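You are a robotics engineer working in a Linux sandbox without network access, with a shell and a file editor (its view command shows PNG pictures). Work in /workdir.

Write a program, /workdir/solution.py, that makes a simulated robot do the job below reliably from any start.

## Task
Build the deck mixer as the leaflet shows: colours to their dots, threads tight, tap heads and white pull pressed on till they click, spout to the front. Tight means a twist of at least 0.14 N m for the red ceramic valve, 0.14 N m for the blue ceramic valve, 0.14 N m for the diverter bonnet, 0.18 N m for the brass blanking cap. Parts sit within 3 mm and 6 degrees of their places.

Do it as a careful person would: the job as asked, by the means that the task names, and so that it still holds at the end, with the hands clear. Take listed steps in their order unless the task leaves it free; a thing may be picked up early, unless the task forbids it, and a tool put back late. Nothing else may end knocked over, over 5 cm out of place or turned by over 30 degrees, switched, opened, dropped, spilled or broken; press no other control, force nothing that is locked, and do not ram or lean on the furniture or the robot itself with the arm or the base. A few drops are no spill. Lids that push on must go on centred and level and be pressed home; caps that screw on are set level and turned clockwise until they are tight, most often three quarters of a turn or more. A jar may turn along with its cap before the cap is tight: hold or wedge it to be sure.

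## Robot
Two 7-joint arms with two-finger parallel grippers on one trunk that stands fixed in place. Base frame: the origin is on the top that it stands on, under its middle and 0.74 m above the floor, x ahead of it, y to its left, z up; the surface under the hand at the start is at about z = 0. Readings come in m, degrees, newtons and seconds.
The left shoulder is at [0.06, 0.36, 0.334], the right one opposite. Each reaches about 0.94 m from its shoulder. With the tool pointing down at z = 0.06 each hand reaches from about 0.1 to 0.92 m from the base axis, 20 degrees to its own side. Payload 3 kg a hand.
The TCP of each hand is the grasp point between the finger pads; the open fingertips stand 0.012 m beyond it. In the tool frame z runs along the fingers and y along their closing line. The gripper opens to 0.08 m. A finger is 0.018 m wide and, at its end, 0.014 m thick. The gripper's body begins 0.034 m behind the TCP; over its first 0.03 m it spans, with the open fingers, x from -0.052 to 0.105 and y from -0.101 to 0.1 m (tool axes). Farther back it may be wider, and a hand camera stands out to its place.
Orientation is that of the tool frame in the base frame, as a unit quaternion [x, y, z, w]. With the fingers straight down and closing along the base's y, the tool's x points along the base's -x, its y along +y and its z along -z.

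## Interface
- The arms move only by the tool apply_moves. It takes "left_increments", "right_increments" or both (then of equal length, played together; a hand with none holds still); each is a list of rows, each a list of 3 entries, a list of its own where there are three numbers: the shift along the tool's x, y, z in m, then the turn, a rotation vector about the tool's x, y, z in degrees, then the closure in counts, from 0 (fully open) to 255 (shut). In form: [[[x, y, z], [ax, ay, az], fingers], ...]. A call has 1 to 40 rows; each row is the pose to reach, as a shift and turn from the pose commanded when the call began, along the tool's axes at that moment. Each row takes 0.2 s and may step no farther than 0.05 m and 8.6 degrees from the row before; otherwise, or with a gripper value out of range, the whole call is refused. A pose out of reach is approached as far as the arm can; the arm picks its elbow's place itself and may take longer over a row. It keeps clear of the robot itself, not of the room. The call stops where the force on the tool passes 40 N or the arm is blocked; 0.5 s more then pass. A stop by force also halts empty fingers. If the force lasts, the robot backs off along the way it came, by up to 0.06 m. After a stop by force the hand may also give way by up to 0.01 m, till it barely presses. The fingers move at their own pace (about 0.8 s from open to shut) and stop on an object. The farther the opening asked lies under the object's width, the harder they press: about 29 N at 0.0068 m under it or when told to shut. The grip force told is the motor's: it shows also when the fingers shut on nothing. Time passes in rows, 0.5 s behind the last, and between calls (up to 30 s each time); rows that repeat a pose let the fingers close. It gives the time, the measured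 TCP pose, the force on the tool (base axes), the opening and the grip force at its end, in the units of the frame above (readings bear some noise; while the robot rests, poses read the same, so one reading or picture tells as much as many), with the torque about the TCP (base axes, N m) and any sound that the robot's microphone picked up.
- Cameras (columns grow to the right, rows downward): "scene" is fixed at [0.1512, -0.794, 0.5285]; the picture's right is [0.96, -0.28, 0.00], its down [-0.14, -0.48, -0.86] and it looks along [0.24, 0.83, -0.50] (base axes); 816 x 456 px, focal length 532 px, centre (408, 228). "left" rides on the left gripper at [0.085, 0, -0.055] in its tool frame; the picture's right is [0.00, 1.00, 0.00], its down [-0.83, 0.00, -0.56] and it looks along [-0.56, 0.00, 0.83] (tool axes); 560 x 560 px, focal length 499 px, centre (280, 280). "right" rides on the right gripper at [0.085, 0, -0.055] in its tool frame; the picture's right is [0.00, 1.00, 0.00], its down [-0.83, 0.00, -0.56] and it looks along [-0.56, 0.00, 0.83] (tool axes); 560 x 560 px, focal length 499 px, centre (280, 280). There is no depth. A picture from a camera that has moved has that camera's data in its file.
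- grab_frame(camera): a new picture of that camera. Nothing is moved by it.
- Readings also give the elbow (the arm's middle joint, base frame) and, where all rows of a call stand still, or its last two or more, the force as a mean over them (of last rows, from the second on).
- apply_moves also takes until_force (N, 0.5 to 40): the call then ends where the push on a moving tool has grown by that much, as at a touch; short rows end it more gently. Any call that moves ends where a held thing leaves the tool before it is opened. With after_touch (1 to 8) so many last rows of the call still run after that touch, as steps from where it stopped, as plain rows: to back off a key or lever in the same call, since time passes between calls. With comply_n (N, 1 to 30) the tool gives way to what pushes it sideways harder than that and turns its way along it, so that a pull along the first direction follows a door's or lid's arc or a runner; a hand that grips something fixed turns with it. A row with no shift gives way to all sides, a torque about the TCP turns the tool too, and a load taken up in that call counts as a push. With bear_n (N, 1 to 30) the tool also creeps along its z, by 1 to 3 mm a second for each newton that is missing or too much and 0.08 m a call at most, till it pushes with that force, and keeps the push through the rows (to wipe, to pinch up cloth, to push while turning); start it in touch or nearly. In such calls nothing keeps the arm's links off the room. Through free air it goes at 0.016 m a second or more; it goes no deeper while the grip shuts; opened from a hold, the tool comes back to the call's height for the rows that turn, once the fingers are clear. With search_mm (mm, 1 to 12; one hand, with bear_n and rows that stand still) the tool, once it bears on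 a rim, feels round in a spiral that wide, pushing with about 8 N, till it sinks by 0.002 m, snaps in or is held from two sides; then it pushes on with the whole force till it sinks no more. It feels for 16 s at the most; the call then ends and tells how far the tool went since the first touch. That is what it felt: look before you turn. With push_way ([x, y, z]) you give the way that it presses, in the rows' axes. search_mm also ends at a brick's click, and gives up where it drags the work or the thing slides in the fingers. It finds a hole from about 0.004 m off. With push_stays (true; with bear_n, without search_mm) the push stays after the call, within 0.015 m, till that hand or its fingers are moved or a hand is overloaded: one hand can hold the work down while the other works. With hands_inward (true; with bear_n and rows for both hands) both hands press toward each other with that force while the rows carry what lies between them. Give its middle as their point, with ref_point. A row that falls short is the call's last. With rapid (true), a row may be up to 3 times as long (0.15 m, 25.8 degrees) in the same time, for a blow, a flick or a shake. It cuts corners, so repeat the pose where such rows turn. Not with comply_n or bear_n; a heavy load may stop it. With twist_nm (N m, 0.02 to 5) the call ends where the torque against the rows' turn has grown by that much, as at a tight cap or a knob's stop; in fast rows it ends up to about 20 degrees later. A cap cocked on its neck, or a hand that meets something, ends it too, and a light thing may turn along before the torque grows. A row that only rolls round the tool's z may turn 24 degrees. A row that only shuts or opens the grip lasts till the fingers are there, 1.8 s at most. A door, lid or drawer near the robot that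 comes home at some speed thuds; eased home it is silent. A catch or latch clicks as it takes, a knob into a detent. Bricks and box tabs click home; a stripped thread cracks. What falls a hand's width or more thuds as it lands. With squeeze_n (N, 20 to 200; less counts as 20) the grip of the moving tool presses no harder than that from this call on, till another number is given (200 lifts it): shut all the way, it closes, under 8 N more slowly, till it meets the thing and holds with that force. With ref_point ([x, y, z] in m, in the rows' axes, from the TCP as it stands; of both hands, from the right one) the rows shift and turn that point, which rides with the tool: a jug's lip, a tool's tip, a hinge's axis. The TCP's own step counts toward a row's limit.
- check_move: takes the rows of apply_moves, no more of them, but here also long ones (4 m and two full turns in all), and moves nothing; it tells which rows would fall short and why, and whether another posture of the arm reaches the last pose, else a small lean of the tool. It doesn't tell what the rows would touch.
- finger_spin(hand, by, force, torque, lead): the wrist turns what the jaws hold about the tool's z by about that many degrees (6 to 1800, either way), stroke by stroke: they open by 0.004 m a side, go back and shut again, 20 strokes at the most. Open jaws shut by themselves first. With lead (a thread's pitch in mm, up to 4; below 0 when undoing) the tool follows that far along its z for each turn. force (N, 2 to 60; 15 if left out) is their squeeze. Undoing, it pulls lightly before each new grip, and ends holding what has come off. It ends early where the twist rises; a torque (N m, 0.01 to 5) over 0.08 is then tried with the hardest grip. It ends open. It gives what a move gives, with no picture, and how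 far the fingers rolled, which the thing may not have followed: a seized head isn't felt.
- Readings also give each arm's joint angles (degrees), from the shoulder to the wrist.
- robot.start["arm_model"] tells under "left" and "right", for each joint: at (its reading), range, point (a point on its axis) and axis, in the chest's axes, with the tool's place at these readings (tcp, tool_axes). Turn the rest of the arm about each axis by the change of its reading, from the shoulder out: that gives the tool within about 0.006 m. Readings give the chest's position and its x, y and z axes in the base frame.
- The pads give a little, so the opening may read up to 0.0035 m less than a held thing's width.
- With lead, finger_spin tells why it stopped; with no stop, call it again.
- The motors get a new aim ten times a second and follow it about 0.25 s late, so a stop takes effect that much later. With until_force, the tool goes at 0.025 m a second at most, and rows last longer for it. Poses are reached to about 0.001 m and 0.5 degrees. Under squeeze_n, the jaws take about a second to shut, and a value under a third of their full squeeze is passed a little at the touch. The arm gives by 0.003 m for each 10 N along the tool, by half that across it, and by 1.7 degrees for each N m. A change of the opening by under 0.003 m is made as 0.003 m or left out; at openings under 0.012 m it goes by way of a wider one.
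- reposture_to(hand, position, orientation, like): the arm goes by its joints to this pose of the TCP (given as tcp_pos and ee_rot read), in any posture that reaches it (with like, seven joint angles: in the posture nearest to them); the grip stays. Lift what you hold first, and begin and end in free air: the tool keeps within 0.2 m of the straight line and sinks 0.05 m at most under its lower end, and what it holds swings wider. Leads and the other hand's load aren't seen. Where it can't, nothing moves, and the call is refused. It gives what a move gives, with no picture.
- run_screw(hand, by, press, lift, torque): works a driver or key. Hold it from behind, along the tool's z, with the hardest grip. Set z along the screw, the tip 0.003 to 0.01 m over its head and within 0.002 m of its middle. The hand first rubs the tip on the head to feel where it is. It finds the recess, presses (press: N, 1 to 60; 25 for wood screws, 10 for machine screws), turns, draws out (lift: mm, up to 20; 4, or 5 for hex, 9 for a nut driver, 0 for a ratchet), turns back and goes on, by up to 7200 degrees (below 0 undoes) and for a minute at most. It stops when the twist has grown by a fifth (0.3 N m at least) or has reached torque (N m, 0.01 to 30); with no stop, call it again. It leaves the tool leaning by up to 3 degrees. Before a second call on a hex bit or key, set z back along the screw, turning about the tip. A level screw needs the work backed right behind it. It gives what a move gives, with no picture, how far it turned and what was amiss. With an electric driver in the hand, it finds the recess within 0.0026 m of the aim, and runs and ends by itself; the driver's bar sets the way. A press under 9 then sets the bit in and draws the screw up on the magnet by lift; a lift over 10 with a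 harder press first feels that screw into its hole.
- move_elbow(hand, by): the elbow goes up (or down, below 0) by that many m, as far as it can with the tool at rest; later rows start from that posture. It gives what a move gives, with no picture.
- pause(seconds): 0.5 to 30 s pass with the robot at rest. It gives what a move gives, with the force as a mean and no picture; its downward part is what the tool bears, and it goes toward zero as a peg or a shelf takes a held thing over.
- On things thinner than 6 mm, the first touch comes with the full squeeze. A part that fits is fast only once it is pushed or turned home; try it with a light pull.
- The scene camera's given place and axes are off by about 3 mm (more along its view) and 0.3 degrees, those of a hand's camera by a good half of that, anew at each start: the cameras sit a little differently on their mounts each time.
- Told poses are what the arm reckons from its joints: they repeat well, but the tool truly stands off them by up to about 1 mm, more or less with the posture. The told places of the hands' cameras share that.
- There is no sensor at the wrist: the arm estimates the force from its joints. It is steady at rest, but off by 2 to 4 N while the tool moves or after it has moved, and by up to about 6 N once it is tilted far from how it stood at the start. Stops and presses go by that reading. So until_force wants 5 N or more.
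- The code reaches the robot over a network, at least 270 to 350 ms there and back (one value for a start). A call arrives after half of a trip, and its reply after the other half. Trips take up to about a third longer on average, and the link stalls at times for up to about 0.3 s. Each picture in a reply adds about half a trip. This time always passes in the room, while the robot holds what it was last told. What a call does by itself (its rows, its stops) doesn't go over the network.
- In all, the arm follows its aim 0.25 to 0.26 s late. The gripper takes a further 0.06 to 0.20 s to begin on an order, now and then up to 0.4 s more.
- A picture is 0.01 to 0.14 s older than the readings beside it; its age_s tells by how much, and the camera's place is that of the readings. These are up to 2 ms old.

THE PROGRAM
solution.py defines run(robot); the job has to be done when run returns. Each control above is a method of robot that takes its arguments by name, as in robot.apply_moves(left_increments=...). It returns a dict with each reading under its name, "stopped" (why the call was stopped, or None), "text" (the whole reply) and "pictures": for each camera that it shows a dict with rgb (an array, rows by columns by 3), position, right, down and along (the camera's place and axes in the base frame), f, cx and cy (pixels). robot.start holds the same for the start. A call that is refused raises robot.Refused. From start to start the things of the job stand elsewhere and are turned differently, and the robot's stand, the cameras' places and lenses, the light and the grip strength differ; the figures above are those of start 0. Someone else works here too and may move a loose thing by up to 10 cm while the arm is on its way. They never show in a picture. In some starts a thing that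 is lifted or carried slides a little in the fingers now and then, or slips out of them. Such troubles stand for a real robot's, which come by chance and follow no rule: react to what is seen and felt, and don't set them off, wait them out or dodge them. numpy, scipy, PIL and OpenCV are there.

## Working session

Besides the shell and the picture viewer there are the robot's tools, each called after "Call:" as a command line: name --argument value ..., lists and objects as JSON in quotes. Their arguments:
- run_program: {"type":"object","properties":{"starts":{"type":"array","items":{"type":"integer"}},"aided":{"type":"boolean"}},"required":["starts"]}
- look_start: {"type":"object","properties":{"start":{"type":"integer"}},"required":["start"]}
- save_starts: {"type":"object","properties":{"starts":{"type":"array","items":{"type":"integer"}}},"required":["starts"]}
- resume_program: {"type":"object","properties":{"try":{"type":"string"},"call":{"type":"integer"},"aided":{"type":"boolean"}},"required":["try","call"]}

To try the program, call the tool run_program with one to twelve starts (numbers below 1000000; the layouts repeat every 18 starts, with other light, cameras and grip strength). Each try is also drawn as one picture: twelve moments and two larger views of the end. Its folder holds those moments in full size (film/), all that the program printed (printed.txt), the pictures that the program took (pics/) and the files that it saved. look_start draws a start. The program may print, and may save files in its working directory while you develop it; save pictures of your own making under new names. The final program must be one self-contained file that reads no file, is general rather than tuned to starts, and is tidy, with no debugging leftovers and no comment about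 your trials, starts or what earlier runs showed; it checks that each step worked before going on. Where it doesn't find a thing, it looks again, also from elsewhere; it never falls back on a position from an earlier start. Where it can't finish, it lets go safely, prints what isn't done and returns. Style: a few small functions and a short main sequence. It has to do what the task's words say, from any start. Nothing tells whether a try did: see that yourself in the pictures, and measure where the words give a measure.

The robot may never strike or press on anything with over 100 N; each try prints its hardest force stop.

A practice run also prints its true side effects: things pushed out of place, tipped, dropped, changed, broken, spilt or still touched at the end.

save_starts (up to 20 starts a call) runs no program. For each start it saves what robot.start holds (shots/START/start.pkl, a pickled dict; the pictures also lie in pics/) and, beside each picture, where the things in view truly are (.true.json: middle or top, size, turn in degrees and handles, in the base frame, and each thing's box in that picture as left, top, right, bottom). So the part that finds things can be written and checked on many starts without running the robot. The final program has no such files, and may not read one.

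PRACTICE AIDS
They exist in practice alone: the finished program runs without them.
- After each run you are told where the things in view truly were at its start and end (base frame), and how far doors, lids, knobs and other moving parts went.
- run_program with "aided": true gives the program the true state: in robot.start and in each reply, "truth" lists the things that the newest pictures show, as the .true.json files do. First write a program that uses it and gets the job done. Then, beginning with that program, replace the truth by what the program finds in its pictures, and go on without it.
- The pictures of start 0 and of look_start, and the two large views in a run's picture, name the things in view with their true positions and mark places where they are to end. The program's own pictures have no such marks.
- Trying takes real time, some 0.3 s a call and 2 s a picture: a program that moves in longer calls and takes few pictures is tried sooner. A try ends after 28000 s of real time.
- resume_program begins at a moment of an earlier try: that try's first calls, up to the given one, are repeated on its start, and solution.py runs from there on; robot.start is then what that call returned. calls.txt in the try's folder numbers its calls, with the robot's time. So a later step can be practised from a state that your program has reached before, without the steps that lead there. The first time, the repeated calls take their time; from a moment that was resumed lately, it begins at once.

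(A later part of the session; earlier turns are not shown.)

```bash
cd /workdir; cat src/a_geom.py src/b_parts.py
```

```text
from collections import namedtuple
from functools import cached_property
from operator import itemgetter

import cv2
import numpy as np
from scipy.sparse.csgraph import dijkstra
from scipy.spatial import cKDTree
from scipy.spatial.transform import Rotation

MM = 0.001
UP = np.array([0.0, 0.0, 1.0])
first = itemgetter(0)


class Trouble(Exception):
    """A step did not work out; the caller may look again and retry."""


class Refusal(Trouble):
    """The robot would not make a move."""


# ------------------------------------------------------------------ geometry

def unit(v):
    return v / (np.linalg.norm(v, axis=-1, keepdims=True) + 1e-12)


def turn(axis, degrees):
    return Rotation.from_rotvec(unit(np.array(axis, float)) * degrees, degrees=True).as_matrix()


def swing(a, b):
    """The least rotation that takes direction a to direction b."""
    return turn(np.cross(a, b), angle(a, b))


def angle(a, b):
    return np.degrees(np.arccos(np.clip(unit(a) @ unit(b), -1, 1)))


def heading(v):
    return np.degrees(np.arctan2(v[1], v[0]))


def tool(yaw, pitch=0.0):
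    """Tool axes with the fingers down; the camera looks toward yaw, and pitch swings the fingers that way."""
    return turn(UP, yaw) @ turn([0, 1, 0], -pitch) @ np.diag([-1.0, 1.0, -1.0])


def frame(axis):
    """A rotation whose z is the given axis."""
    x = unit(np.cross([0.0, 1.0, 0.0] if abs(axis[1]) < 0.9 else [1.0, 0.0, 0.0], axis))
    return np.c_[x, np.cross(axis, x), axis]


def lattice(*ranges):
    return np.stack(np.meshgrid(*ranges, indexing='ij'), -1).reshape(-1, len(ranges))


def ring(radius, height, count):
    a = np.linspace(0, 2 * np.pi, count, endpoint=False)
    return np.c_[radius * np.cos(a), radius * np.sin(a), np.full(count, height)]


# ------------------------------------------------------------------ the parts

GRAIN = 0.00015
MATERIALS = ['brass', 'chrome', 'mirror', 'red', 'blue', 'green', 'black', 'white', 'paper']


def painted(points, material, normals=UP):
    """A skin: for each point its place, the surface's normal and the number of its material."""
    return np.c_[points, normals + 0 * points, np.full(len(points), MATERIALS.index(material.strip('~')))]


def shown_as(skin, eye, up):
    """The skin's materials as seen from the eye; chrome that sends the gaze downward mirrors the ground."""
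    gaze, normals, materials = skin[:, :3] - eye, skin[:, 3:6], skin[:, 6].astype(int)
    downward = (gaze - 2 * (gaze * normals).sum(1, keepdims=True) * normals) @ up < 0
    return np.where(downward & (materials == MATERIALS.index('chrome')), MATERIALS.index('mirror'), materials)


class Kind:
    """A sort of part, round about its z. Its outline runs in mm from the foot outward, up and inward again.

    Each corner is (radius, height, the material that leads up to it). A '~' marks a face whose edges are vague.
    """

    def __init__(self, name, outline, grip=0, side_grip=0, count=1):
        self.name, self.count = name, count
        self.grip, self.side_grip = grip * MM, side_grip * MM  # TCP heights for taking it standing, and lying
        self.corners = np.array([corner[:2] for corner in outline], float) * MM
        self.faces = [(a, b, corner[2]) for a, b, corner in zip(self.corners, self.corners[1:], outline[1:])]
        self.radius, self.height = self.corners.max(0)
        self.base = self.corners[self.corners[:, 1] == 0, 0].max()
        self.width = 2 * max(a[0] for a, b, _ in self.faces if b[1] > max(a[1], min(self.grip, self.height) - 0.008))
        self.section = np.zeros((600, 200), np.uint8)  # the solid, by height and radius, in steps of GRAIN
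        cv2.fillPoly(self.section, [np.int32(np.round(self.corners / GRAIN)) + [0, 1]], 1)
        self.section = cv2.erode(self.section, np.ones((5, 5)))
        self.points = np.concatenate([ring(r, z, int(r / 0.0007) + 1) for a, b, _ in self.faces
                                      for r, z in np.linspace(a, b, int(np.linalg.norm(b - a) / 0.005) + 2)])
        self.hull = np.concatenate([ring(r, z, 20) for r, z in self.corners if r > 0])
        self.skin = self.cover()

    def cover(self, count=2500):
        """Painted points, spread evenly over the surface."""
        areas = np.array([(a[0] + b[0]) * np.linalg.norm(b - a) for a, b, _ in self.faces])
        skin = []
        for (a, b, material), n in zip(self.faces, np.int32(count * areas / areas.sum() + 0.5)):
            share, bearing = (np.arange(n)[:, None] + 0.5) / n, 2.39996 * np.arange(n)
            out, (dr, dz) = np.c_[np.cos(bearing), np.sin(bearing), 0 * bearing], b - a
            points = out * np.sqrt(a[0] ** 2 + share * (b[0] ** 2 - a[0] ** 2)) + UP * (a[1] + share * dz)
            skin.append(painted(points, material, unit(out * dz - UP * dr)))
        return np.concatenate(skin)

    def edges(self, eye):
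        """Points on the rims and on the sides' outlines as seen from the eye, and the edges' directions there."""
        points, tangents = [], []
        for (a, b, material), following in zip(self.faces, self.faces[1:] + self.faces[:1]):
            if b[0] > 0 and '~' not in material + following[2]:
                points.append(ring(*b, int(b[0] / 0.00022)))
                tangents.append(unit(np.cross(UP, points[-1])))
            if a[0] == b[0] < np.hypot(*eye[:2]) and b[1] > a[1] and '~' not in material:
                for side in (-1, 1):
                    bearing = np.arctan2(eye[1], eye[0]) + side * np.arccos(a[0] / np.hypot(*eye[:2]))
                    step = 0.0014 / max(np.sin(np.radians(angle(eye, UP))), 0.1)
                    points.append(np.array([(a[0] * np.cos(bearing), a[0] * np.sin(bearing), z)
                                            for z in np.arange(a[1] + step / 2, b[1], step)]).reshape(-1, 3))
                    tangents.append(UP + 0 * points[-1])
        return np.concatenate(points), np.concatenate(tangents)

    def hides(self, points, eye):
        """Which of the points this solid hides from the eye."""
        toward, middle = unit(eye - points), UP * self.height / 2
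        size = np.hypot(self.radius, self.height / 2)
        reach = np.maximum(((middle - points) * toward).sum(1)[:, None] + np.linspace(-size, size, 48), 0.0008)
        way = points[:, None] + reach[..., None] * toward[:, None]
        return self.section[np.clip(way[..., 2] / GRAIN + 1.5, 0, 599).astype(int),
                            np.clip(np.hypot(way[..., 0], way[..., 1]) / GRAIN + 0.5, 0, 199).astype(int)].any(1)


def valve(colour):
    return Kind(f'{colour} ceramic valve', [
        (0, 0), (10, 0, 'brass'), (11, 1, 'brass'), (11, 6, 'brass'), (14.3, 6, 'brass~'), (14.3, 20, 'brass~'),
        (9, 20, 'brass'), (9, 30.9, colour), (8, 31.9, colour), (4, 31.9, colour), (4, 44, 'brass'), (3, 45, 'brass'),
        (0, 45, 'brass')], 35, 21)


def tap_head(colour):
    return Kind(f'{colour} tap head', [
        (0, 12), (4.3, 12, 'black'), (4.3, 0, 'black'), (18, 0, 'chrome'), (20.5, 2.5, 'chrome'), (20.5, 10, 'chrome~'),
        (21.2, 10, colour), (21.2, 16.4, colour), (20.5, 16.4, colour), (20.5, 23, 'chrome~'), (18, 25.9, 'chrome'),
        (14, 25.9, 'chrome'), (14, 26.9, colour), (0, 26.9, colour)], 22, 16)


SEAL = Kind('black seat seal', [
    (5, 0), (10, 0, 'black'), (11, 0.9, 'black'), (11, 9.1, 'black'), (10, 10, 'black'), (5, 10, 'black'), (5, 0, 'black')],
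    17, 8, count=2)
RED_VALVE, BLUE_VALVE, RED_HEAD, BLUE_HEAD = valve('red'), valve('blue'), tap_head('red'), tap_head('blue')
PISTON = Kind('diverter piston', [
    (0, 0), (7.2, 0, 'brass'), (8.2, 1, 'brass'), (8.2, 4, 'brass'), (8.2, 7.5, 'black'), (8.2, 11.2, 'brass'),
    (7.3, 12, 'brass'), (4.3, 12, 'brass'), (4.3, 34, 'brass'), (3.1, 35, 'brass'), (3.1, 42.3, 'brass'), (2.4, 43, 'brass'),
    (0, 43, 'brass')], 34, 28)
CHECK = Kind('green check valve', [
    (0, 0), (6.1, 0, 'green'), (7.3, 1.2, 'green'), (7.3, 10.6, 'green'), (7.3, 13.3, 'black'), (7.3, 22.8, 'green'),
    (6.1, 24, 'green'), (0, 24, 'green')], 28, 17)
BONNET = Kind('diverter bonnet', [
    (14, 0), (16, 0, 'chrome'), (17.5, 1.4, 'chrome'), (17.5, 14.6, 'chrome'), (15.9, 16.2, 'chrome'), (5.1, 16.2, 'chrome'),
    (5.1, 12, 'chrome'), (14, 12, 'chrome'), (14, 0, 'chrome')], 17, 12)
CAP = Kind('brass blanking cap', [
    (0, 18), (13.5, 18, 'brass'), (13.5, 0, 'brass'), (16.6, 0, 'brass'), (16.6, 19.6, 'brass'), (15.3, 20.9, 'brass'),
    (0, 20.9, 'brass')], 20, 14)
SHROUD = Kind('chrome shroud', [
    (20, 0), (23, 0, 'chrome'), (23, 33.4, 'chrome'), (19.5, 37, 'chrome'), (9.8, 37, 'chrome'), (9.8, 33, 'chrome'),
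    (20, 33, 'chrome'), (20, 0, 'chrome')], 33, 22, count=2)
PULL = Kind('white diverter pull', [
    (0, 8), (3.2, 8, 'white'), (3.2, 0, 'white'), (9.5, 0, 'white'), (11, 1.5, 'white'), (11, 14, 'white'), (7, 18, 'white'),
    (0, 18, 'white')], 15.5, 12)
HOLDER = Kind('spout holder', [(12, 0), (18, 0, 'black'), (18, 24, 'black'), (12, 24, 'black'), (12, 0, 'black')])


class Spout(Kind):
    """A round foot and collar, and a tube that arches toward the spout's -x."""

    TUBE = 0.0105
    LEAN = turn([0, 1, 0], -3.3)  # at rest it leans toward its outlet

    def __init__(self):
        super().__init__('swivel spout', [
            (0, 0), (11, 0, 'brass'), (11, 8.5, 'brass'), (11, 12, 'black'), (11, 25, 'brass'), (16, 25, 'chrome'),
            (16, 31, 'chrome'), (10.5, 31, 'chrome'), (10.5, 72, 'chrome'), (0, 72, 'chrome~')], 91)
        bend = np.linspace(0, np.pi / 2, 9)
        self.arch = MM * np.array([(0, 0, 72), (0, 0, 78)] + [(30 * np.cos(a) - 30, 0, 85 + 30 * np.sin(a)) for a in bend]
                                  + [(x, 0, 115) for x in range(-36, -73, -6)]
                                  + [(-76 - 20 * np.sin(a), 0, 95 + 20 * np.cos(a)) for a in bend[::2]]
                                  + [(-96, 0, z) for z in (88, 81)])
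        hoops = [(a + k * (b - a), ring(1, 0, 24) @ frame(unit(b - a)).T)
                 for a, b in zip(self.arch, self.arch[1:]) for k in (0, 0.33, 0.67)]
        tube = np.concatenate([painted(centre + self.TUBE * out, 'chrome', out) for centre, out in hoops])
        self.points, self.hull = np.r_[self.points, tube[::5, :3]], np.r_[self.hull, tube[::7, :3]]
        self.skin = np.r_[self.skin[::2], tube]
        self.in_holder = np.r_[HOLDER.skin[::3], self.skin[self.skin[:, 2] > HOLDER.height]]

    def hides(self, points, eye):
        aside = np.cross(self.arch - points[:, None], unit(eye - points)[:, None])
        return super().hides(points, eye) | (np.linalg.norm(aside, axis=2) < self.TUBE + 0.002).any(1)


SPOUT = Spout()
KINDS = [SEAL, RED_VALVE, BLUE_VALVE, PISTON, CHECK, BONNET, CAP, SHROUD, RED_HEAD, BLUE_HEAD, PULL, SPOUT]


class Part:
    """One part, and where it is: its foot and its axes."""

    def __init__(self, kind, foot, axes):
        self.kind, self.foot, self.axes = kind, np.array(foot, float), axes

    @property
    def axis(self):
        return self.axes[:, 2]

    @property
    def tilt(self):
        return angle(self.axis, UP)

    @property
    def lies(self):
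        return 50 < self.tilt < 130

    @property
    def middle(self):
        return self.foot + self.axis * self.kind.height / 2

    @property
    def points(self):
        return self.foot + self.kind.points @ self.axes.T

    @property
    def skin(self):
        skin = self.kind.skin
        return np.c_[self.foot + skin[:, :3] @ self.axes.T, skin[:, 3:6] @ self.axes.T, skin[:, 6]]

    def edges(self, eye):
        points, tangents = self.kind.edges((eye - self.foot) @ self.axes)
        return self.foot + points @ self.axes.T, tangents @ self.axes.T

    def hides(self, points, eye):
        return self.kind.hides((points - self.foot) @ self.axes, (eye - self.foot) @ self.axes)

    def aligned(self, axis, middle):
        return Part(self.kind, middle - axis * self.kind.height / 2, swing(self.axis, axis) @ self.axes)

    def seen_from(self, p, R):
        return Part(self.kind, R.T @ (self.foot - p), R.T @ self.axes)

    def carried_by(self, p, R):
        return Part(self.kind, p + R @ self.foot, R @ self.axes)


def boss(site, bore, radius, top, material, chamfer=1.0):
    rise = top - DECK
    outline = [(radius, rise - 1.4 * chamfer), (radius - chamfer, rise), (bore + 1.1, rise), (bore, rise - 1.5), (bore, 0)]
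    return Part(Kind('boss', [(bore, 0), (radius, 0, material + '~')] + [(*corner, material) for corner in outline]),
                np.r_[site, DECK] * MM, np.eye(3))


def dot(site, colour):
    return Part(Kind('dot', [(0, 0), (7.8, 0, colour), (7.8, 0.4, colour), (0, 0.4, colour)]), np.r_[site, DECK] * MM, np.eye(3))


# The mixer body, in mm about its central boss, with x to the rear and y toward the red dot.
DECK = 36
HOT, COLD, MIDDLE, DIVERTER, OUTLET = (0, 100), (0, -100), (0, 0), (42, 36), (42, -36)
FEATURES = [boss(HOT, 12, 19, 52, 'brass'), boss(COLD, 12, 19, 52, 'brass'), boss(MIDDLE, 11.9, 17.9, 61, 'chrome', 0.1),
            boss(DIVERTER, 8.9, 14, 54, 'brass'), boss(OUTLET, 7.9, 13, 52.3, 'brass'),
            dot((-14, 60), 'red'), dot((-14, -60), 'blue')]
DECK_TOP = np.array([p for p in lattice(np.arange(-32, 68, 2), np.arange(-134, 135, 2), [DECK])
                     if p[0] < 33 or abs(p[1]) < 57]) * MM
DECK_MIDDLE = DECK_TOP.mean(0) * [1, 1, 0]
MAT_HALF, MAT_TOP = np.array([0.14, 0.35]), 0.006
TABLE = lattice(np.linspace(-0.42, 0.35, 40), np.linspace(-0.585, 0.585, 60), [0])  # about the mat's middle
SHEET = np.array([[0.134, 0, 0.265], [0, 0.21, 0]])  # the leaflet, from the middle of its lower edge: up it, and to its side
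LEAFLET = lattice(np.linspace(0, 1, 80), np.linspace(-1, 1, 120)) @ SHEET
BEYOND = lattice(np.arange(0.12, 0.4, 0.04), [-0.8, -0.75, -0.7, 0.7, 0.75, 0.8], np.arange(0.02, 0.27, 0.04))  # past the bench's ends


class Bench:
    """What is known of the things on the bench, and a cloud of points that the arms keep away from."""

    def __init__(self):
        self.loose, self.fitted = [], []  # fitted parts are kept in the body's frame
        self.body = self.mat = self.leaflet = None  # each a place and axes
        self.holder, self.arms, self.sweeps = None, [], 0
        self.update()

    def on_body(self, site, height=0.0):
        return self.body[0] + self.body[1] @ np.r_[site, height] * MM

    @property
    def assembly(self):
        """The body's features and the fitted parts, in the base frame."""
        return [part.carried_by(*self.body) for part in FEATURES + self.fitted]

    @property
    def limits(self):
        """How far ahead and to either side the arms may go; the bench ends a little behind the leaflet."""
        return np.array([self.leaflet[0][0] + 0.15 if self.leaflet else 0.68, 0.86])

    def mat_depth(self, points):
        """How far inside the mat's edge the points lie."""
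        return (MAT_HALF - np.abs((points - self.mat[0]) @ self.mat[1])[..., :2]).min(-1)

    def ground(self, points):
        return MAT_TOP * (self.mat_depth(points) > 0)

    def update(self, without=None):
        clouds = [lattice(np.arange(-0.13, 0.08, 0.02), [-0.04, 0, 0.04], np.arange(0, 0.11, 0.02))]  # the clamp
        clouds += [part.points for part in self.loose if part is not without]
        if self.leaflet:
            clouds.append(self.leaflet[0] + LEAFLET[::11] @ self.leaflet[1].T)
            clouds.append(self.mat[0] + BEYOND @ self.mat[1].T)
        else:
            clouds.append(lattice(np.arange(0.46, 0.7, 0.03), np.arange(-0.8, 0.8, 0.03), [0.1, 0.265]))
        if self.body:
            clouds.append(self.body[0] + np.r_[DECK_TOP[::5], DECK_TOP[::7] - UP * 0.016] @ self.body[1].T)
            clouds += [part.points for part in self.assembly]
        if self.holder is not None:
            clouds += [self.holder + ring(0.018, z, 24) for z in (0.01, 0.024)]
        self.points = np.concatenate(clouds)
        self.tree = cKDTree(self.points)
```

```bash
cd /workdir; cat src/d_view.py; cat dev/v1n.py dev/s5.py dev/s6.py dev/lastonly.py dev/dry.sh
```

```text
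# ------------------------------------------------------------------ pictures

CAUTION = 0.012  # how dearly an edge fit pays for straying from what was expected
TONE_AXES = np.float32([[1 / 3, 1, 0], [1 / 3, -1, 1], [1 / 3, 0, -1]])  # brightness, red over green, green over blue
# How each material looks beside the mat, as a mixture of (per cent, mean tone, spread of tone), in hundredths.
#LOOKS
SUREST = [1.5 if name == 'mirror' else 4 for name in MATERIALS]  # what mirrors the ground looks much like a shadow
ANYTHING = 0.25  # the likelihood of a tone that belongs to nothing known
BARE, MAT = len(MATERIALS), len(MATERIALS) + 1


def likelihood(tones, material):
    total = ANYTHING
    for share, *rest in np.float32(LOOKS[material]).reshape(-1, 7) / 100:
        mean, spread = np.reshape(rest, (2, 3))
        total = total + share / spread.prod() / 15.75 * np.exp(((tones - mean) ** 2) @ (-0.5 / spread ** 2))
    return total


class View:
    """A picture of a hand's camera. Its colours are kept as logarithms, so that light and cast merely shift them."""

    def __init__(self, picture, arm):
        self.arm, self.p, self.R, self.opening = arm, arm.p, arm.R, arm.opening
        self.held = [arm.held.carried_by(arm.p, arm.R)] if arm.held else []
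        self.place = np.array(picture['position'])
        self.axes = unit(np.array([picture['right'], picture['down'], picture['along']]))
        self.f, self.centre = picture['f'], np.array([picture['cx'], picture['cy']]) - 0.5
        self.rgb, self.size = picture['rgb'], np.array(picture['rgb'].shape[1::-1])

    @property
    def tone(self):
        return cv2.log(cv2.GaussianBlur(np.float32(self.rgb), (0, 0), 0.8) + 30)

    @property
    def eye(self):
        return self.place + self.R @ self.arm.camera_shift

    @cached_property
    def clear(self):
        """The pixels that the fingers leave free."""
        mask = np.pad(np.ones(self.size[::-1] - 2, np.uint8), 1)
        for centre, half, axes in hand_boxes(self.opening)[len(HAND_BOXES):]:
            corners = self.project(self.p + (centre + (half + 0.0015) * lattice(*[(-1, 1)] * 3)) @ self.R.T)
            cv2.fillConvexPoly(mask, cv2.convexHull(np.int32(corners)), 0)
        return mask

    @cached_property
    def evidence(self):
        """For each pixel, in thirtieths: the log odds of each material against the ground, of bare ground, of the mat."""
        tones = self.tone @ TONE_AXES - self.arm.mat_tone
        mat, wood, *others = (likelihood(tones, material) for material in ['mat', 'wood'] + MATERIALS)
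        ground = np.log(mat + wood - ANYTHING)
        layers = [np.clip(np.log(other) - ground, -3, surest) for other, surest in zip(others, SUREST)]
        layers += [np.minimum(0, ground - 1) * 1.7, np.tanh(np.log(mat / wood))]
        return np.dstack([np.int8(np.round(30 * layer) * self.clear) for layer in layers])

    def odds(self, points, materials):
        return self.evidence[(*self.cells(points), materials)] / np.float32(30)

    def covered(self, points):
        """The pixels within the points' outline."""
        mask, points = np.zeros_like(self.clear), points[(points - self.eye) @ self.axes[2] > 0.03]
        if len(points):
            cv2.fillConvexPoly(mask, cv2.convexHull(np.int32(self.project(points))), 1)
        return mask > 0

    def disregard(self, pixels, keep=('brass', 'red', 'green')):
        """Takes the evidence, but for that of some materials, out of pixels that show no bare ground behind the parts."""
        self.evidence[pixels] *= [name in keep for name in MATERIALS + ['bare', 'mat']]

    def project(self, points):
        local = (points - self.eye) @ self.axes.T
        return self.centre + self.f * local[..., :2] / np.maximum(local[..., 2:], 0.01)

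    def cells(self, points):
        """Row and column of the points' pixels; outside the picture, those of its blank border."""
        pixels = np.clip(self.project(points) + 0.5, 0, self.size - 1).astype(int)
        return pixels[..., 1], pixels[..., 0]

    def sees(self, points, things=()):
        """Which points are in the picture, and hidden neither by the things nor by the fingers and what they hold."""
        pixels = self.project(points)
        seen = ((pixels > 3) & (pixels < self.size - 4)).all(1)
        start, toward = (points - self.p) @ self.R, (self.eye - points) @ self.R
        for centre, half, axes in hand_boxes(self.opening)[len(HAND_BOXES):]:
            low, high = np.sort([(centre + side * (half + 0.0008) - start) / toward for side in (-1, 1)], 0)
            seen &= (low.max(1) > high.min(1)) | (high.min(1) < 0)
        for thing in [*things, *self.held]:
            seen[seen] = ~thing.hides(points[seen], self.eye)
        return seen


def sprite(view, skin, p, R):
    """What the view would show of a painted shape: its nearest point in each cell of a grid, and bare ground round it.

    Returns these points in the shape's frame, their materials, and the area in mm2 that each stands for.
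    """
    origin, axes = view.axes @ (p - view.eye), view.axes @ R
    local = origin + skin[:, :3] @ axes.T
    flat, depth = local[:, :2] / np.maximum(local[:, 2:], 0.01), local[:, 2].mean()
    low, high = flat.min(0), flat.max(0)
    cell = np.sqrt((high - low).prod() * 14 / len(skin))
    cells = np.int32((flat - low) / cell) + 2
    nearest, order = np.full(cells.max(0)[::-1] + 3, -1), np.argsort(-local[:, 2])
    nearest[cells[order, 1], cells[order, 0]] = order
    shown = nearest[nearest >= 0]
    solid = cv2.fillConvexPoly(np.zeros(nearest.shape, np.uint8), cv2.convexHull(cells[shown]), 1)
    rim = low + (np.argwhere(cv2.dilate(solid, np.ones((3, 3))) > solid)[:, ::-1] - 1.5) * cell
    points = np.r_[skin[shown, :3], (np.c_[rim, np.ones(len(rim))] * depth - origin) @ axes]
    return points, np.r_[shown_as(skin[shown], (view.eye - p) @ R, R[2]), np.full(len(rim), BARE)], (cell * depth / MM) ** 2


def match(views, skin, p, R):
    """How well the pictures show the shape at each of the poses p, R, which all lie near the first."""
    score = 0
    for view in views:
        points, materials, area = sprite(view, skin, p[0], R[0])
        score = score + view.odds(p[:, None] + points @ np.swapaxes(R, 1, 2), materials).sum(1) * area / len(views)
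    return score


TRIALS = np.random.default_rng(0).normal(size=(120, 6)) * np.linspace(0, 1.3, 120)[:, None]
TRIALS[::2, 3:5] = 0


def search(views, skin, pivot, p, R, spread, settle=lambda p, R: (p, R, 0)):
    """Feels for the best match, shifting the shape and turning it about its pivot by about spread (mm and degrees).

    settle lets the poses come to rest, and tells what share of its score each loses. Returns the score and the pose.
    """
    for scale in (1, 0.7, 0.5, 0.35, 0.25, 0.15):
        steps = np.r_[TRIALS, -TRIALS[1:]] * spread * scale
        Rs = Rotation.from_rotvec(steps[:, 3:], degrees=True).as_matrix() @ R
        ps, Rs, loss = settle(p + R @ pivot + steps[:, :3] * MM - Rs @ pivot, Rs)
        scores = match(views, skin, ps, Rs)
        best = np.argmax(scores - loss * abs(scores[0]))
        p, R = ps[best], Rs[best]
    return scores[best], p, R


def edge_profiles(view, points, tangents, pivot, axes, span):
    """How fast the edge points move across their edges with each motion, and the picture's edges along those ways."""
    pixels = view.project(points)
    along = unit(view.project(points + 1e-4 * tangents) - pixels)
    across = along[:, ::-1] * [1, -1]
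    motions = [a * MM for a in axes.T] + [np.cross(a, points - pivot) * np.radians(1) for a in axes.T]
    rates = np.array([((view.project(points + 0.01 * m) - pixels) * across).sum(1) * 100 for m in motions])
    strips = pixels[:, None] + np.arange(-span, span + 0.1, 0.5)[:, None] * across[:, None]
    tone = view.tone
    tones = sum(cv2.remap(tone, np.float32(strips + k * along[:, None]), None, cv2.INTER_LINEAR, borderMode=cv2.BORDER_REPLICATE)
                for k in (-1.5, 0, 1.5)) / 3
    contrast = np.linalg.norm(tones[:, 3:] - tones[:, :-3], axis=2)
    return rates.T, (contrast >= cv2.dilate(contrast, np.ones((1, 5)))) * contrast ** 2 / (contrast ** 2 + 0.05 ** 2)


def snap(sights, axes, spread):
    """Moves an edge model onto the pictures' edges. Each sight is a view with edge points and their directions.

    The model may shift along the axes and turn about them, by about spread (mm and degrees).
    Returns the motion as a shift and a rotation, and the share of the edges that were met.
    """
    sights = [sight for sight in sights if len(sight[1]) > 20]
    if not sights:
        return np.zeros(3), np.eye(3), 0.0
    pivot = np.concatenate([points for _, points, _ in sights]).mean(0)
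    span = int(max((2.5 * max(spread[:3]) + 1) * MM * view.f / np.linalg.norm(pivot - view.eye) for view, _, _ in sights)) + 6
    rates, peaks = (np.concatenate(v) for v in zip(*(edge_profiles(*sight, pivot, axes, span) for sight in sights)))
    rates = (rates * spread).T
    trials = np.random.default_rng(0).normal(size=(80, 6)) * np.linspace(0, 1.6, 80)[:, None]
    rows, pairs = np.tile(np.float32(np.arange(len(peaks))), (80, 1)), (rates[:, None] * rates).reshape(36, -1)
    for width in np.geomspace(max(span / 7, 1.2), 0.9, 5):
        gaps = (np.arange(peaks.shape[1])[:, None] - np.arange(peaks.shape[1])) / 2
        kernel = np.exp(-0.5 * (gaps / width) ** 2)
        table = np.float32(np.dstack([peaks @ kernel, peaks @ (kernel * gaps)]))
        for _ in range(4):
            columns = np.float32(2 * (trials @ rates + span) - 1.5)
            met, pull = cv2.remap(table, columns, rows, cv2.INTER_LINEAR).transpose(2, 0, 1) / len(peaks)
            stiffness = 2 * CAUTION * width ** 2 / (1 + trials ** 2)
            normal = (met @ pairs.T).reshape(-1, 6, 6) + stiffness[:, None] * np.eye(6)
            trials += 1.3 * np.linalg.solve(normal, (pull @ rates.T - stiffness * trials)[..., None])[..., 0]
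    best = np.argmax(met.sum(1) - CAUTION * np.log1p(trials ** 2).sum(1))
    shift, spin = (trials[best] * spread).reshape(2, 3) @ axes.T
    spin = Rotation.from_rotvec(spin, degrees=True).as_matrix()
    return pivot + shift * MM - spin @ pivot, spin, met[best].sum()


# The outline of a finger pad's face as the hand's camera sees it: the tool's x and z in mm.
PAD = np.array([(6.7, 11.2), (2.9, 11.9), (2.4, 9.7), (-2.8, 12.1), (-7.5, 10.3), (-8.5, 5.5), (-4.8, 0.8), (-8.4, 0.7),
                (-8.2, -5.8)])


def along_lines(corners, step):
    """Points along a chain of straight lines, short of its corners, and the lines' directions."""
    shares = [np.linspace(0.12, 0.88, int(np.linalg.norm(b - a) / step) + 1)[:, None] for a, b in zip(corners, corners[1:])]
    return (np.concatenate([a + k * (b - a) for a, b, k in zip(corners, corners[1:], shares)]),
            np.concatenate([unit(b - a) + 0 * k for a, b, k in zip(corners, corners[1:], shares)]))


def camera_error(view):
    """How far the camera sits from where it is thought to, in the tool's axes; the open fingers show it."""
    face = np.insert(PAD, 1, 0, axis=1)
    points, tangents = along_lines(np.r_[[face[0] + [0, 9, 0]], face, [face[-1] + [0, 8, 0]]] * MM, 0.0007)
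    points, tangents = (np.r_[v, v * [1, -1, 1]] @ view.R.T for v in (points + [0, view.opening / 2, 0], tangents))
    shift = np.zeros(3)
    for spread in (2.5, 1.5, 0.5):
        shift += snap([(view, view.p + points + shift, tangents)], view.R, [spread] * 3 + [0] * 3)[0]
    return -shift @ view.R


def sight(view, points, tangents, things=()):
    seen = view.sees(points, things)
    return view, points[seen], tangents[seen]


def fit_edges(views, parts, axes, spread, others=()):
    """The motion that takes the parts, as one, onto their edges in the pictures, and the share of edges that it meets."""
    p, R = np.zeros(3), np.eye(3)
    for scale in (1, 0.6):
        moved = [part.carried_by(p, R) for part in parts]
        sights = [sight(view, *map(np.concatenate, zip(*(part.edges(view.eye) for part in moved))), moved + list(others))
                  for view in views]
        shift, spin, met = snap(sights, axes, np.array(spread) * scale)
        p, R = shift + spin @ p, spin @ R
    return p, R, met


def mat_tone(views):
    """The tone of the green mat in one camera's pictures."""
    tones = np.concatenate([view.tone[::4, ::4].reshape(-1, 3) for view in views]) @ TONE_AXES
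    return np.median(tones[(tones[:, 1] < -0.15) & (tones[:, 2] > 0)], 0)
"""loader for logs written by dev/trace.py"""
import sys, glob, time; sys.path.insert(0, '/workdir/dev')
text = ''.join(open('/workdir/src/' + f + '.py').read() for f in 'a_geom b_parts c_arm d_view e_find f_plan g_work'.split())
exec(text.replace('#LOOKS\n', open('/workdir/dev/looks.txt').read()))
exec(open('/workdir/dev/truth.py').read().split('def make_arms')[0])
from data import load_run, pic; import vis
np.set_printoptions(precision=2, suppress=True, linewidth=200)
def unpack(x): return x and Part(kind_of(x[0]), x[1], x[2])
class A:
    def __init__(s, e, cal=None): s.p, s.R, s.opening, s.camera_shift, s.mat_tone, s.held = e['p'], e['R'], e['opening'], (cal or e)['shift'], (cal or e)['mat_tone'], unpack(e['held'])
def view_of(e, cal=None): return View(pic(e), A(e, cal))
def bench_of(e):
    b = Bench(); b.body, b.mat, b.leaflet, b.holder = e['body'], e['mat'], e['leaflet'], e['holder']
    b.loose, b.fitted = [unpack(x) for x in e['loose']], [unpack(x) for x in e['fitted']]; b.update(); return b
def overlay(view, pts, centre=None, half=90, scale=2, gain=1.0, col=(255, 0, 255)):
    px = view.project(pts); c = (px.max(0) + px.min(0)) / 2 if centre is None else centre
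    M = np.array([[scale, 0, (half - c[0]) * scale], [0, scale, (half - c[1]) * scale]], float)
    im = cv2.warpAffine(np.clip(255 * (view.rgb / 255) ** gain, 0, 255).astype(np.uint8), M, (int(2 * half * scale),) * 2, flags=cv2.INTER_CUBIC)
    for u, v in px @ M[:, :2].T + M[:, 2]: cv2.circle(im, (int(u * 16), int(v * 16)), 10, col, -1, cv2.LINE_AA, 4)
    return im
def runs(pattern): return [d.split('/')[-1] for d in sorted(glob.glob('/workdir/runs/' + pattern))]
def sweeps(D):
    """(views, the entry that follows) for each sweep"""
    log, i = D['log'], 0
    while i < len(log):
        if 'sweep' in log[i]['tag'] and i + 16 <= len(log) and all('sweep' in e['tag'] for e in log[i:i + 16]):
            cal = {h: next((e for e in log[i + 16:] if e['hand'] == h and e['mat_tone'] is not None), None) for h in ('left', 'right')}
            yield i, [view_of(e, cal[e['hand']]) for e in log[i:i + 16]]
            i += 16
        else: i += 1
class NoRobot:
    class Refused(Exception): pass
def world(D, i):
    """bench with arms as at log entry i (planning only)"""
    e = D['log'][i]; b = bench_of(e); readings = {'arm_model': D['model'], 'chest position': D['chest']}
    b.arms = [Arm(NoRobot(), h, readings, b) for h in ('left', 'right')]
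    for a in b.arms:
        q = e['q'][a.hand]; p, R = a.chain.pose(q)
        readings.update({a.hand + '_joint angles': q, a.hand + '_tcp_pos': p[0], a.hand + '_ee_rot': Rotation.from_matrix(R[0]).as_quat(), a.hand + '_width': 0.08})
        if a.hand == e['hand']:
            readings.update({a.hand + '_tcp_pos': e['p'], a.hand + '_ee_rot': Rotation.from_matrix(e['R']).as_quat(), a.hand + '_width': e['opening']}); a.held = unpack(e['held'])
    return b, next(a for a in b.arms if a.hand == e['hand'])
def sh(x):
    if isinstance(x, Part): return '<%s mid %s tilt %.1f hd %.0f>' % (x.kind.name, (x.middle / MM).round(1), x.tilt, heading(x.axis))
    if isinstance(x, Option): return '<c%.0f %s p %s yaw %.0f lean %.0f back %.3f>' % (x.cost, x.arm.hand, (x.p / MM).round(1), heading(-x.R[:, 0]), angle(x.R[:, 2], -UP), x.back)
    return x
exec(open('/workdir/dev/v1n.py').read())
def sh2(p): return p and 'foot %s mid %s tilt %.1f hd %.1f xz %.2f' % ((p.foot / MM).round(1), (p.middle / MM).round(1), p.tilt, heading(p.axes[:, 0]), p.axes[2, 0])
_rec = recognised; SEEN = []
def recognised(*a):
    r = _rec(*a); SEEN.append(r); return r
for r in sys.argv[1:]:
    D = load_run(r); log = D['log']
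    for n, (i, views) in enumerate(sweeps(D)):
        if n > (5 if r.startswith('038') else 0): break
        b = bench_of(log[i + 16]); old = [p for p in b.loose if p.kind is SPOUT]; SEEN.clear()
        wanted = [s.kind for s in STEPS[len(b.fitted):]]
        parts = find_parts(views, b, wanted); new = [p for p in parts if p.kind is SPOUT]
        print(r, len(parts), '/', len(wanted), sh2(old and old[0]), '->', sh2(new and new[0]), ['%.0f %.2f' % (s, m) for s, m, p in SEEN if p and p.kind is SPOUT], flush=True)
    if r.startswith('036'):
        views = [view_of(e) for e in log[-3:]]; b = bench_of(log[-3]); print('     on site', sh2(on_site(views, b, STEPS[13])), flush=True)
        ii = [i for i, e in enumerate(log) if e['tag'].endswith('take') and len(e['fitted']) == 13 and not e['held']]
        b = bench_of(log[ii[-1]]); print('     close  ', sh2(seen_closely([view_of(log[i]) for i in ii[-3:]], b, [p for p in b.loose if p.kind is SPOUT][0])), flush=True)
exec(open('/workdir/dev/v1n.py').read())
D = load_run('039_start189'); log = D['log']
i = max(i for i, e in enumerate(log) if e['clock'] < 2062); b, arm = world(D, i); arm = b.arms[1]; b.loose = []; b.update()
held = Part(SPOUT, np.array([-4.2, -0.4, 91]) * MM, tool(0) @ turn(UP, 0)); print(heading(held.axes[:, 0]))
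foot = release_point(b, STEPS[13], held)
for yaw in range(-180, 180, 15):
    R = tool(yaw); o = Option(0, arm, foot - R @ held.foot + UP * SHY, R, 0.029)
    plan = cheapest(b, [o]); poses = [(o.p - R[:, 2] * HOVER * k, R) for k in (0, 1)]
    print(yaw, plan and round(plan.cost), 'hand gap %.1f' % (hand_clearance(o.p, R, hand_boxes(0.029), b.points)[0] / MM), [(round(c), (arm.link_clearance(q, PARKED)[0] / MM).round(1)) for c, q in arm.postures(poses)[:2]])
# practice only: from a resumed moment just before the last step, let the spout fall near its holder and recover it, several times
MODEL = pickle.load(open('/workdir/runs/036_start181/log.pkl', 'rb'))['model']
RND = np.random.default_rng(int(time.time() * 1000) % 100000)
def _run(robot):
    bench, readings = Bench(), dict(robot.start)
    import glob
    for f in sorted(glob.glob('/workdir/runs/036_*/log.pkl')):
        D = pickle.load(open(f, 'rb'))
        if f.split('/')[-2][4:] in __import__('os').getcwd(): readings['arm_model'] = D['model']; say('model from', f)
    readings.setdefault('arm_model', MODEL)
    bench.arms = [Arm(robot, hand, readings, bench) for hand in ('left', 'right')]
    bench.fitted = [Part(s.kind, np.r_[s.site, s.seat] * MM, np.eye(3)) for s in STEPS[:13]]
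    for arm in bench.arms:
        if arm.p[2] < 0.25: arm.way_out = [(arm.p * [1, 1, 0] + UP * 0.25, arm.R)]
    STATE['step'] = 13
    survey(bench)
    for cycle in range(3):
        costs = fitting_costs(bench, STEPS[13])
        arm = None
        while not arm: arm = take(bench, bench.loose[0], costs)
        shift = np.r_[RND.uniform(-0.06, 0.02), RND.uniform(-0.02, 0.1), RND.uniform(0, 0.03)]
        if cycle:
            back_off(arm)
            spot = free_spots(bench)[RND.integers(6)]
            must(reach(bench, [Option(RND.uniform(0, 30), arm, spot + UP * h, tool(y), 0.03, 0.01, arm.load) for y in range(-180, 180, 30) for h in (0.13, 0.15)]), 'drop')
        elif arm.can_shift(shift): arm.move(arm.p + shift, arm.R)
        say('STRESS drop', cycle, arm.p)
        arm.held = None; arm.set_opening(arm.opening + 0.02); arm.stay(5)
        del bench.fitted[13:]
        try:
            free_hands(bench); take_stock(bench, STEPS[13])
        except Trouble as t: print('stock', t)
        ok = carry_out(bench, 13, STEPS[13]); print('cycle', cycle, 'recovered' if ok else 'FAILED', STATE['clock'])
        if not ok: break
        last = bench.fitted.pop(); bench.loose = [Part(SPOUT, last.foot, SPOUT.LEAN).carried_by(*bench.body)]; bench.update()
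    else: bench.loose = []; bench.fitted.append(last); bench.update()
    stand_back(bench)
cd /workdir; export OMP_NUM_THREADS=1 OPENBLAS_NUM_THREADS=1
timeout 560 python3 -u dev/fake.py $1 > /tmp/f1.txt 2>&1 &
timeout 560 python3 -u dev/fake.py $2 > /tmp/f2.txt 2>&1; wait
cat /tmp/f1.txt /tmp/f2.txt
```

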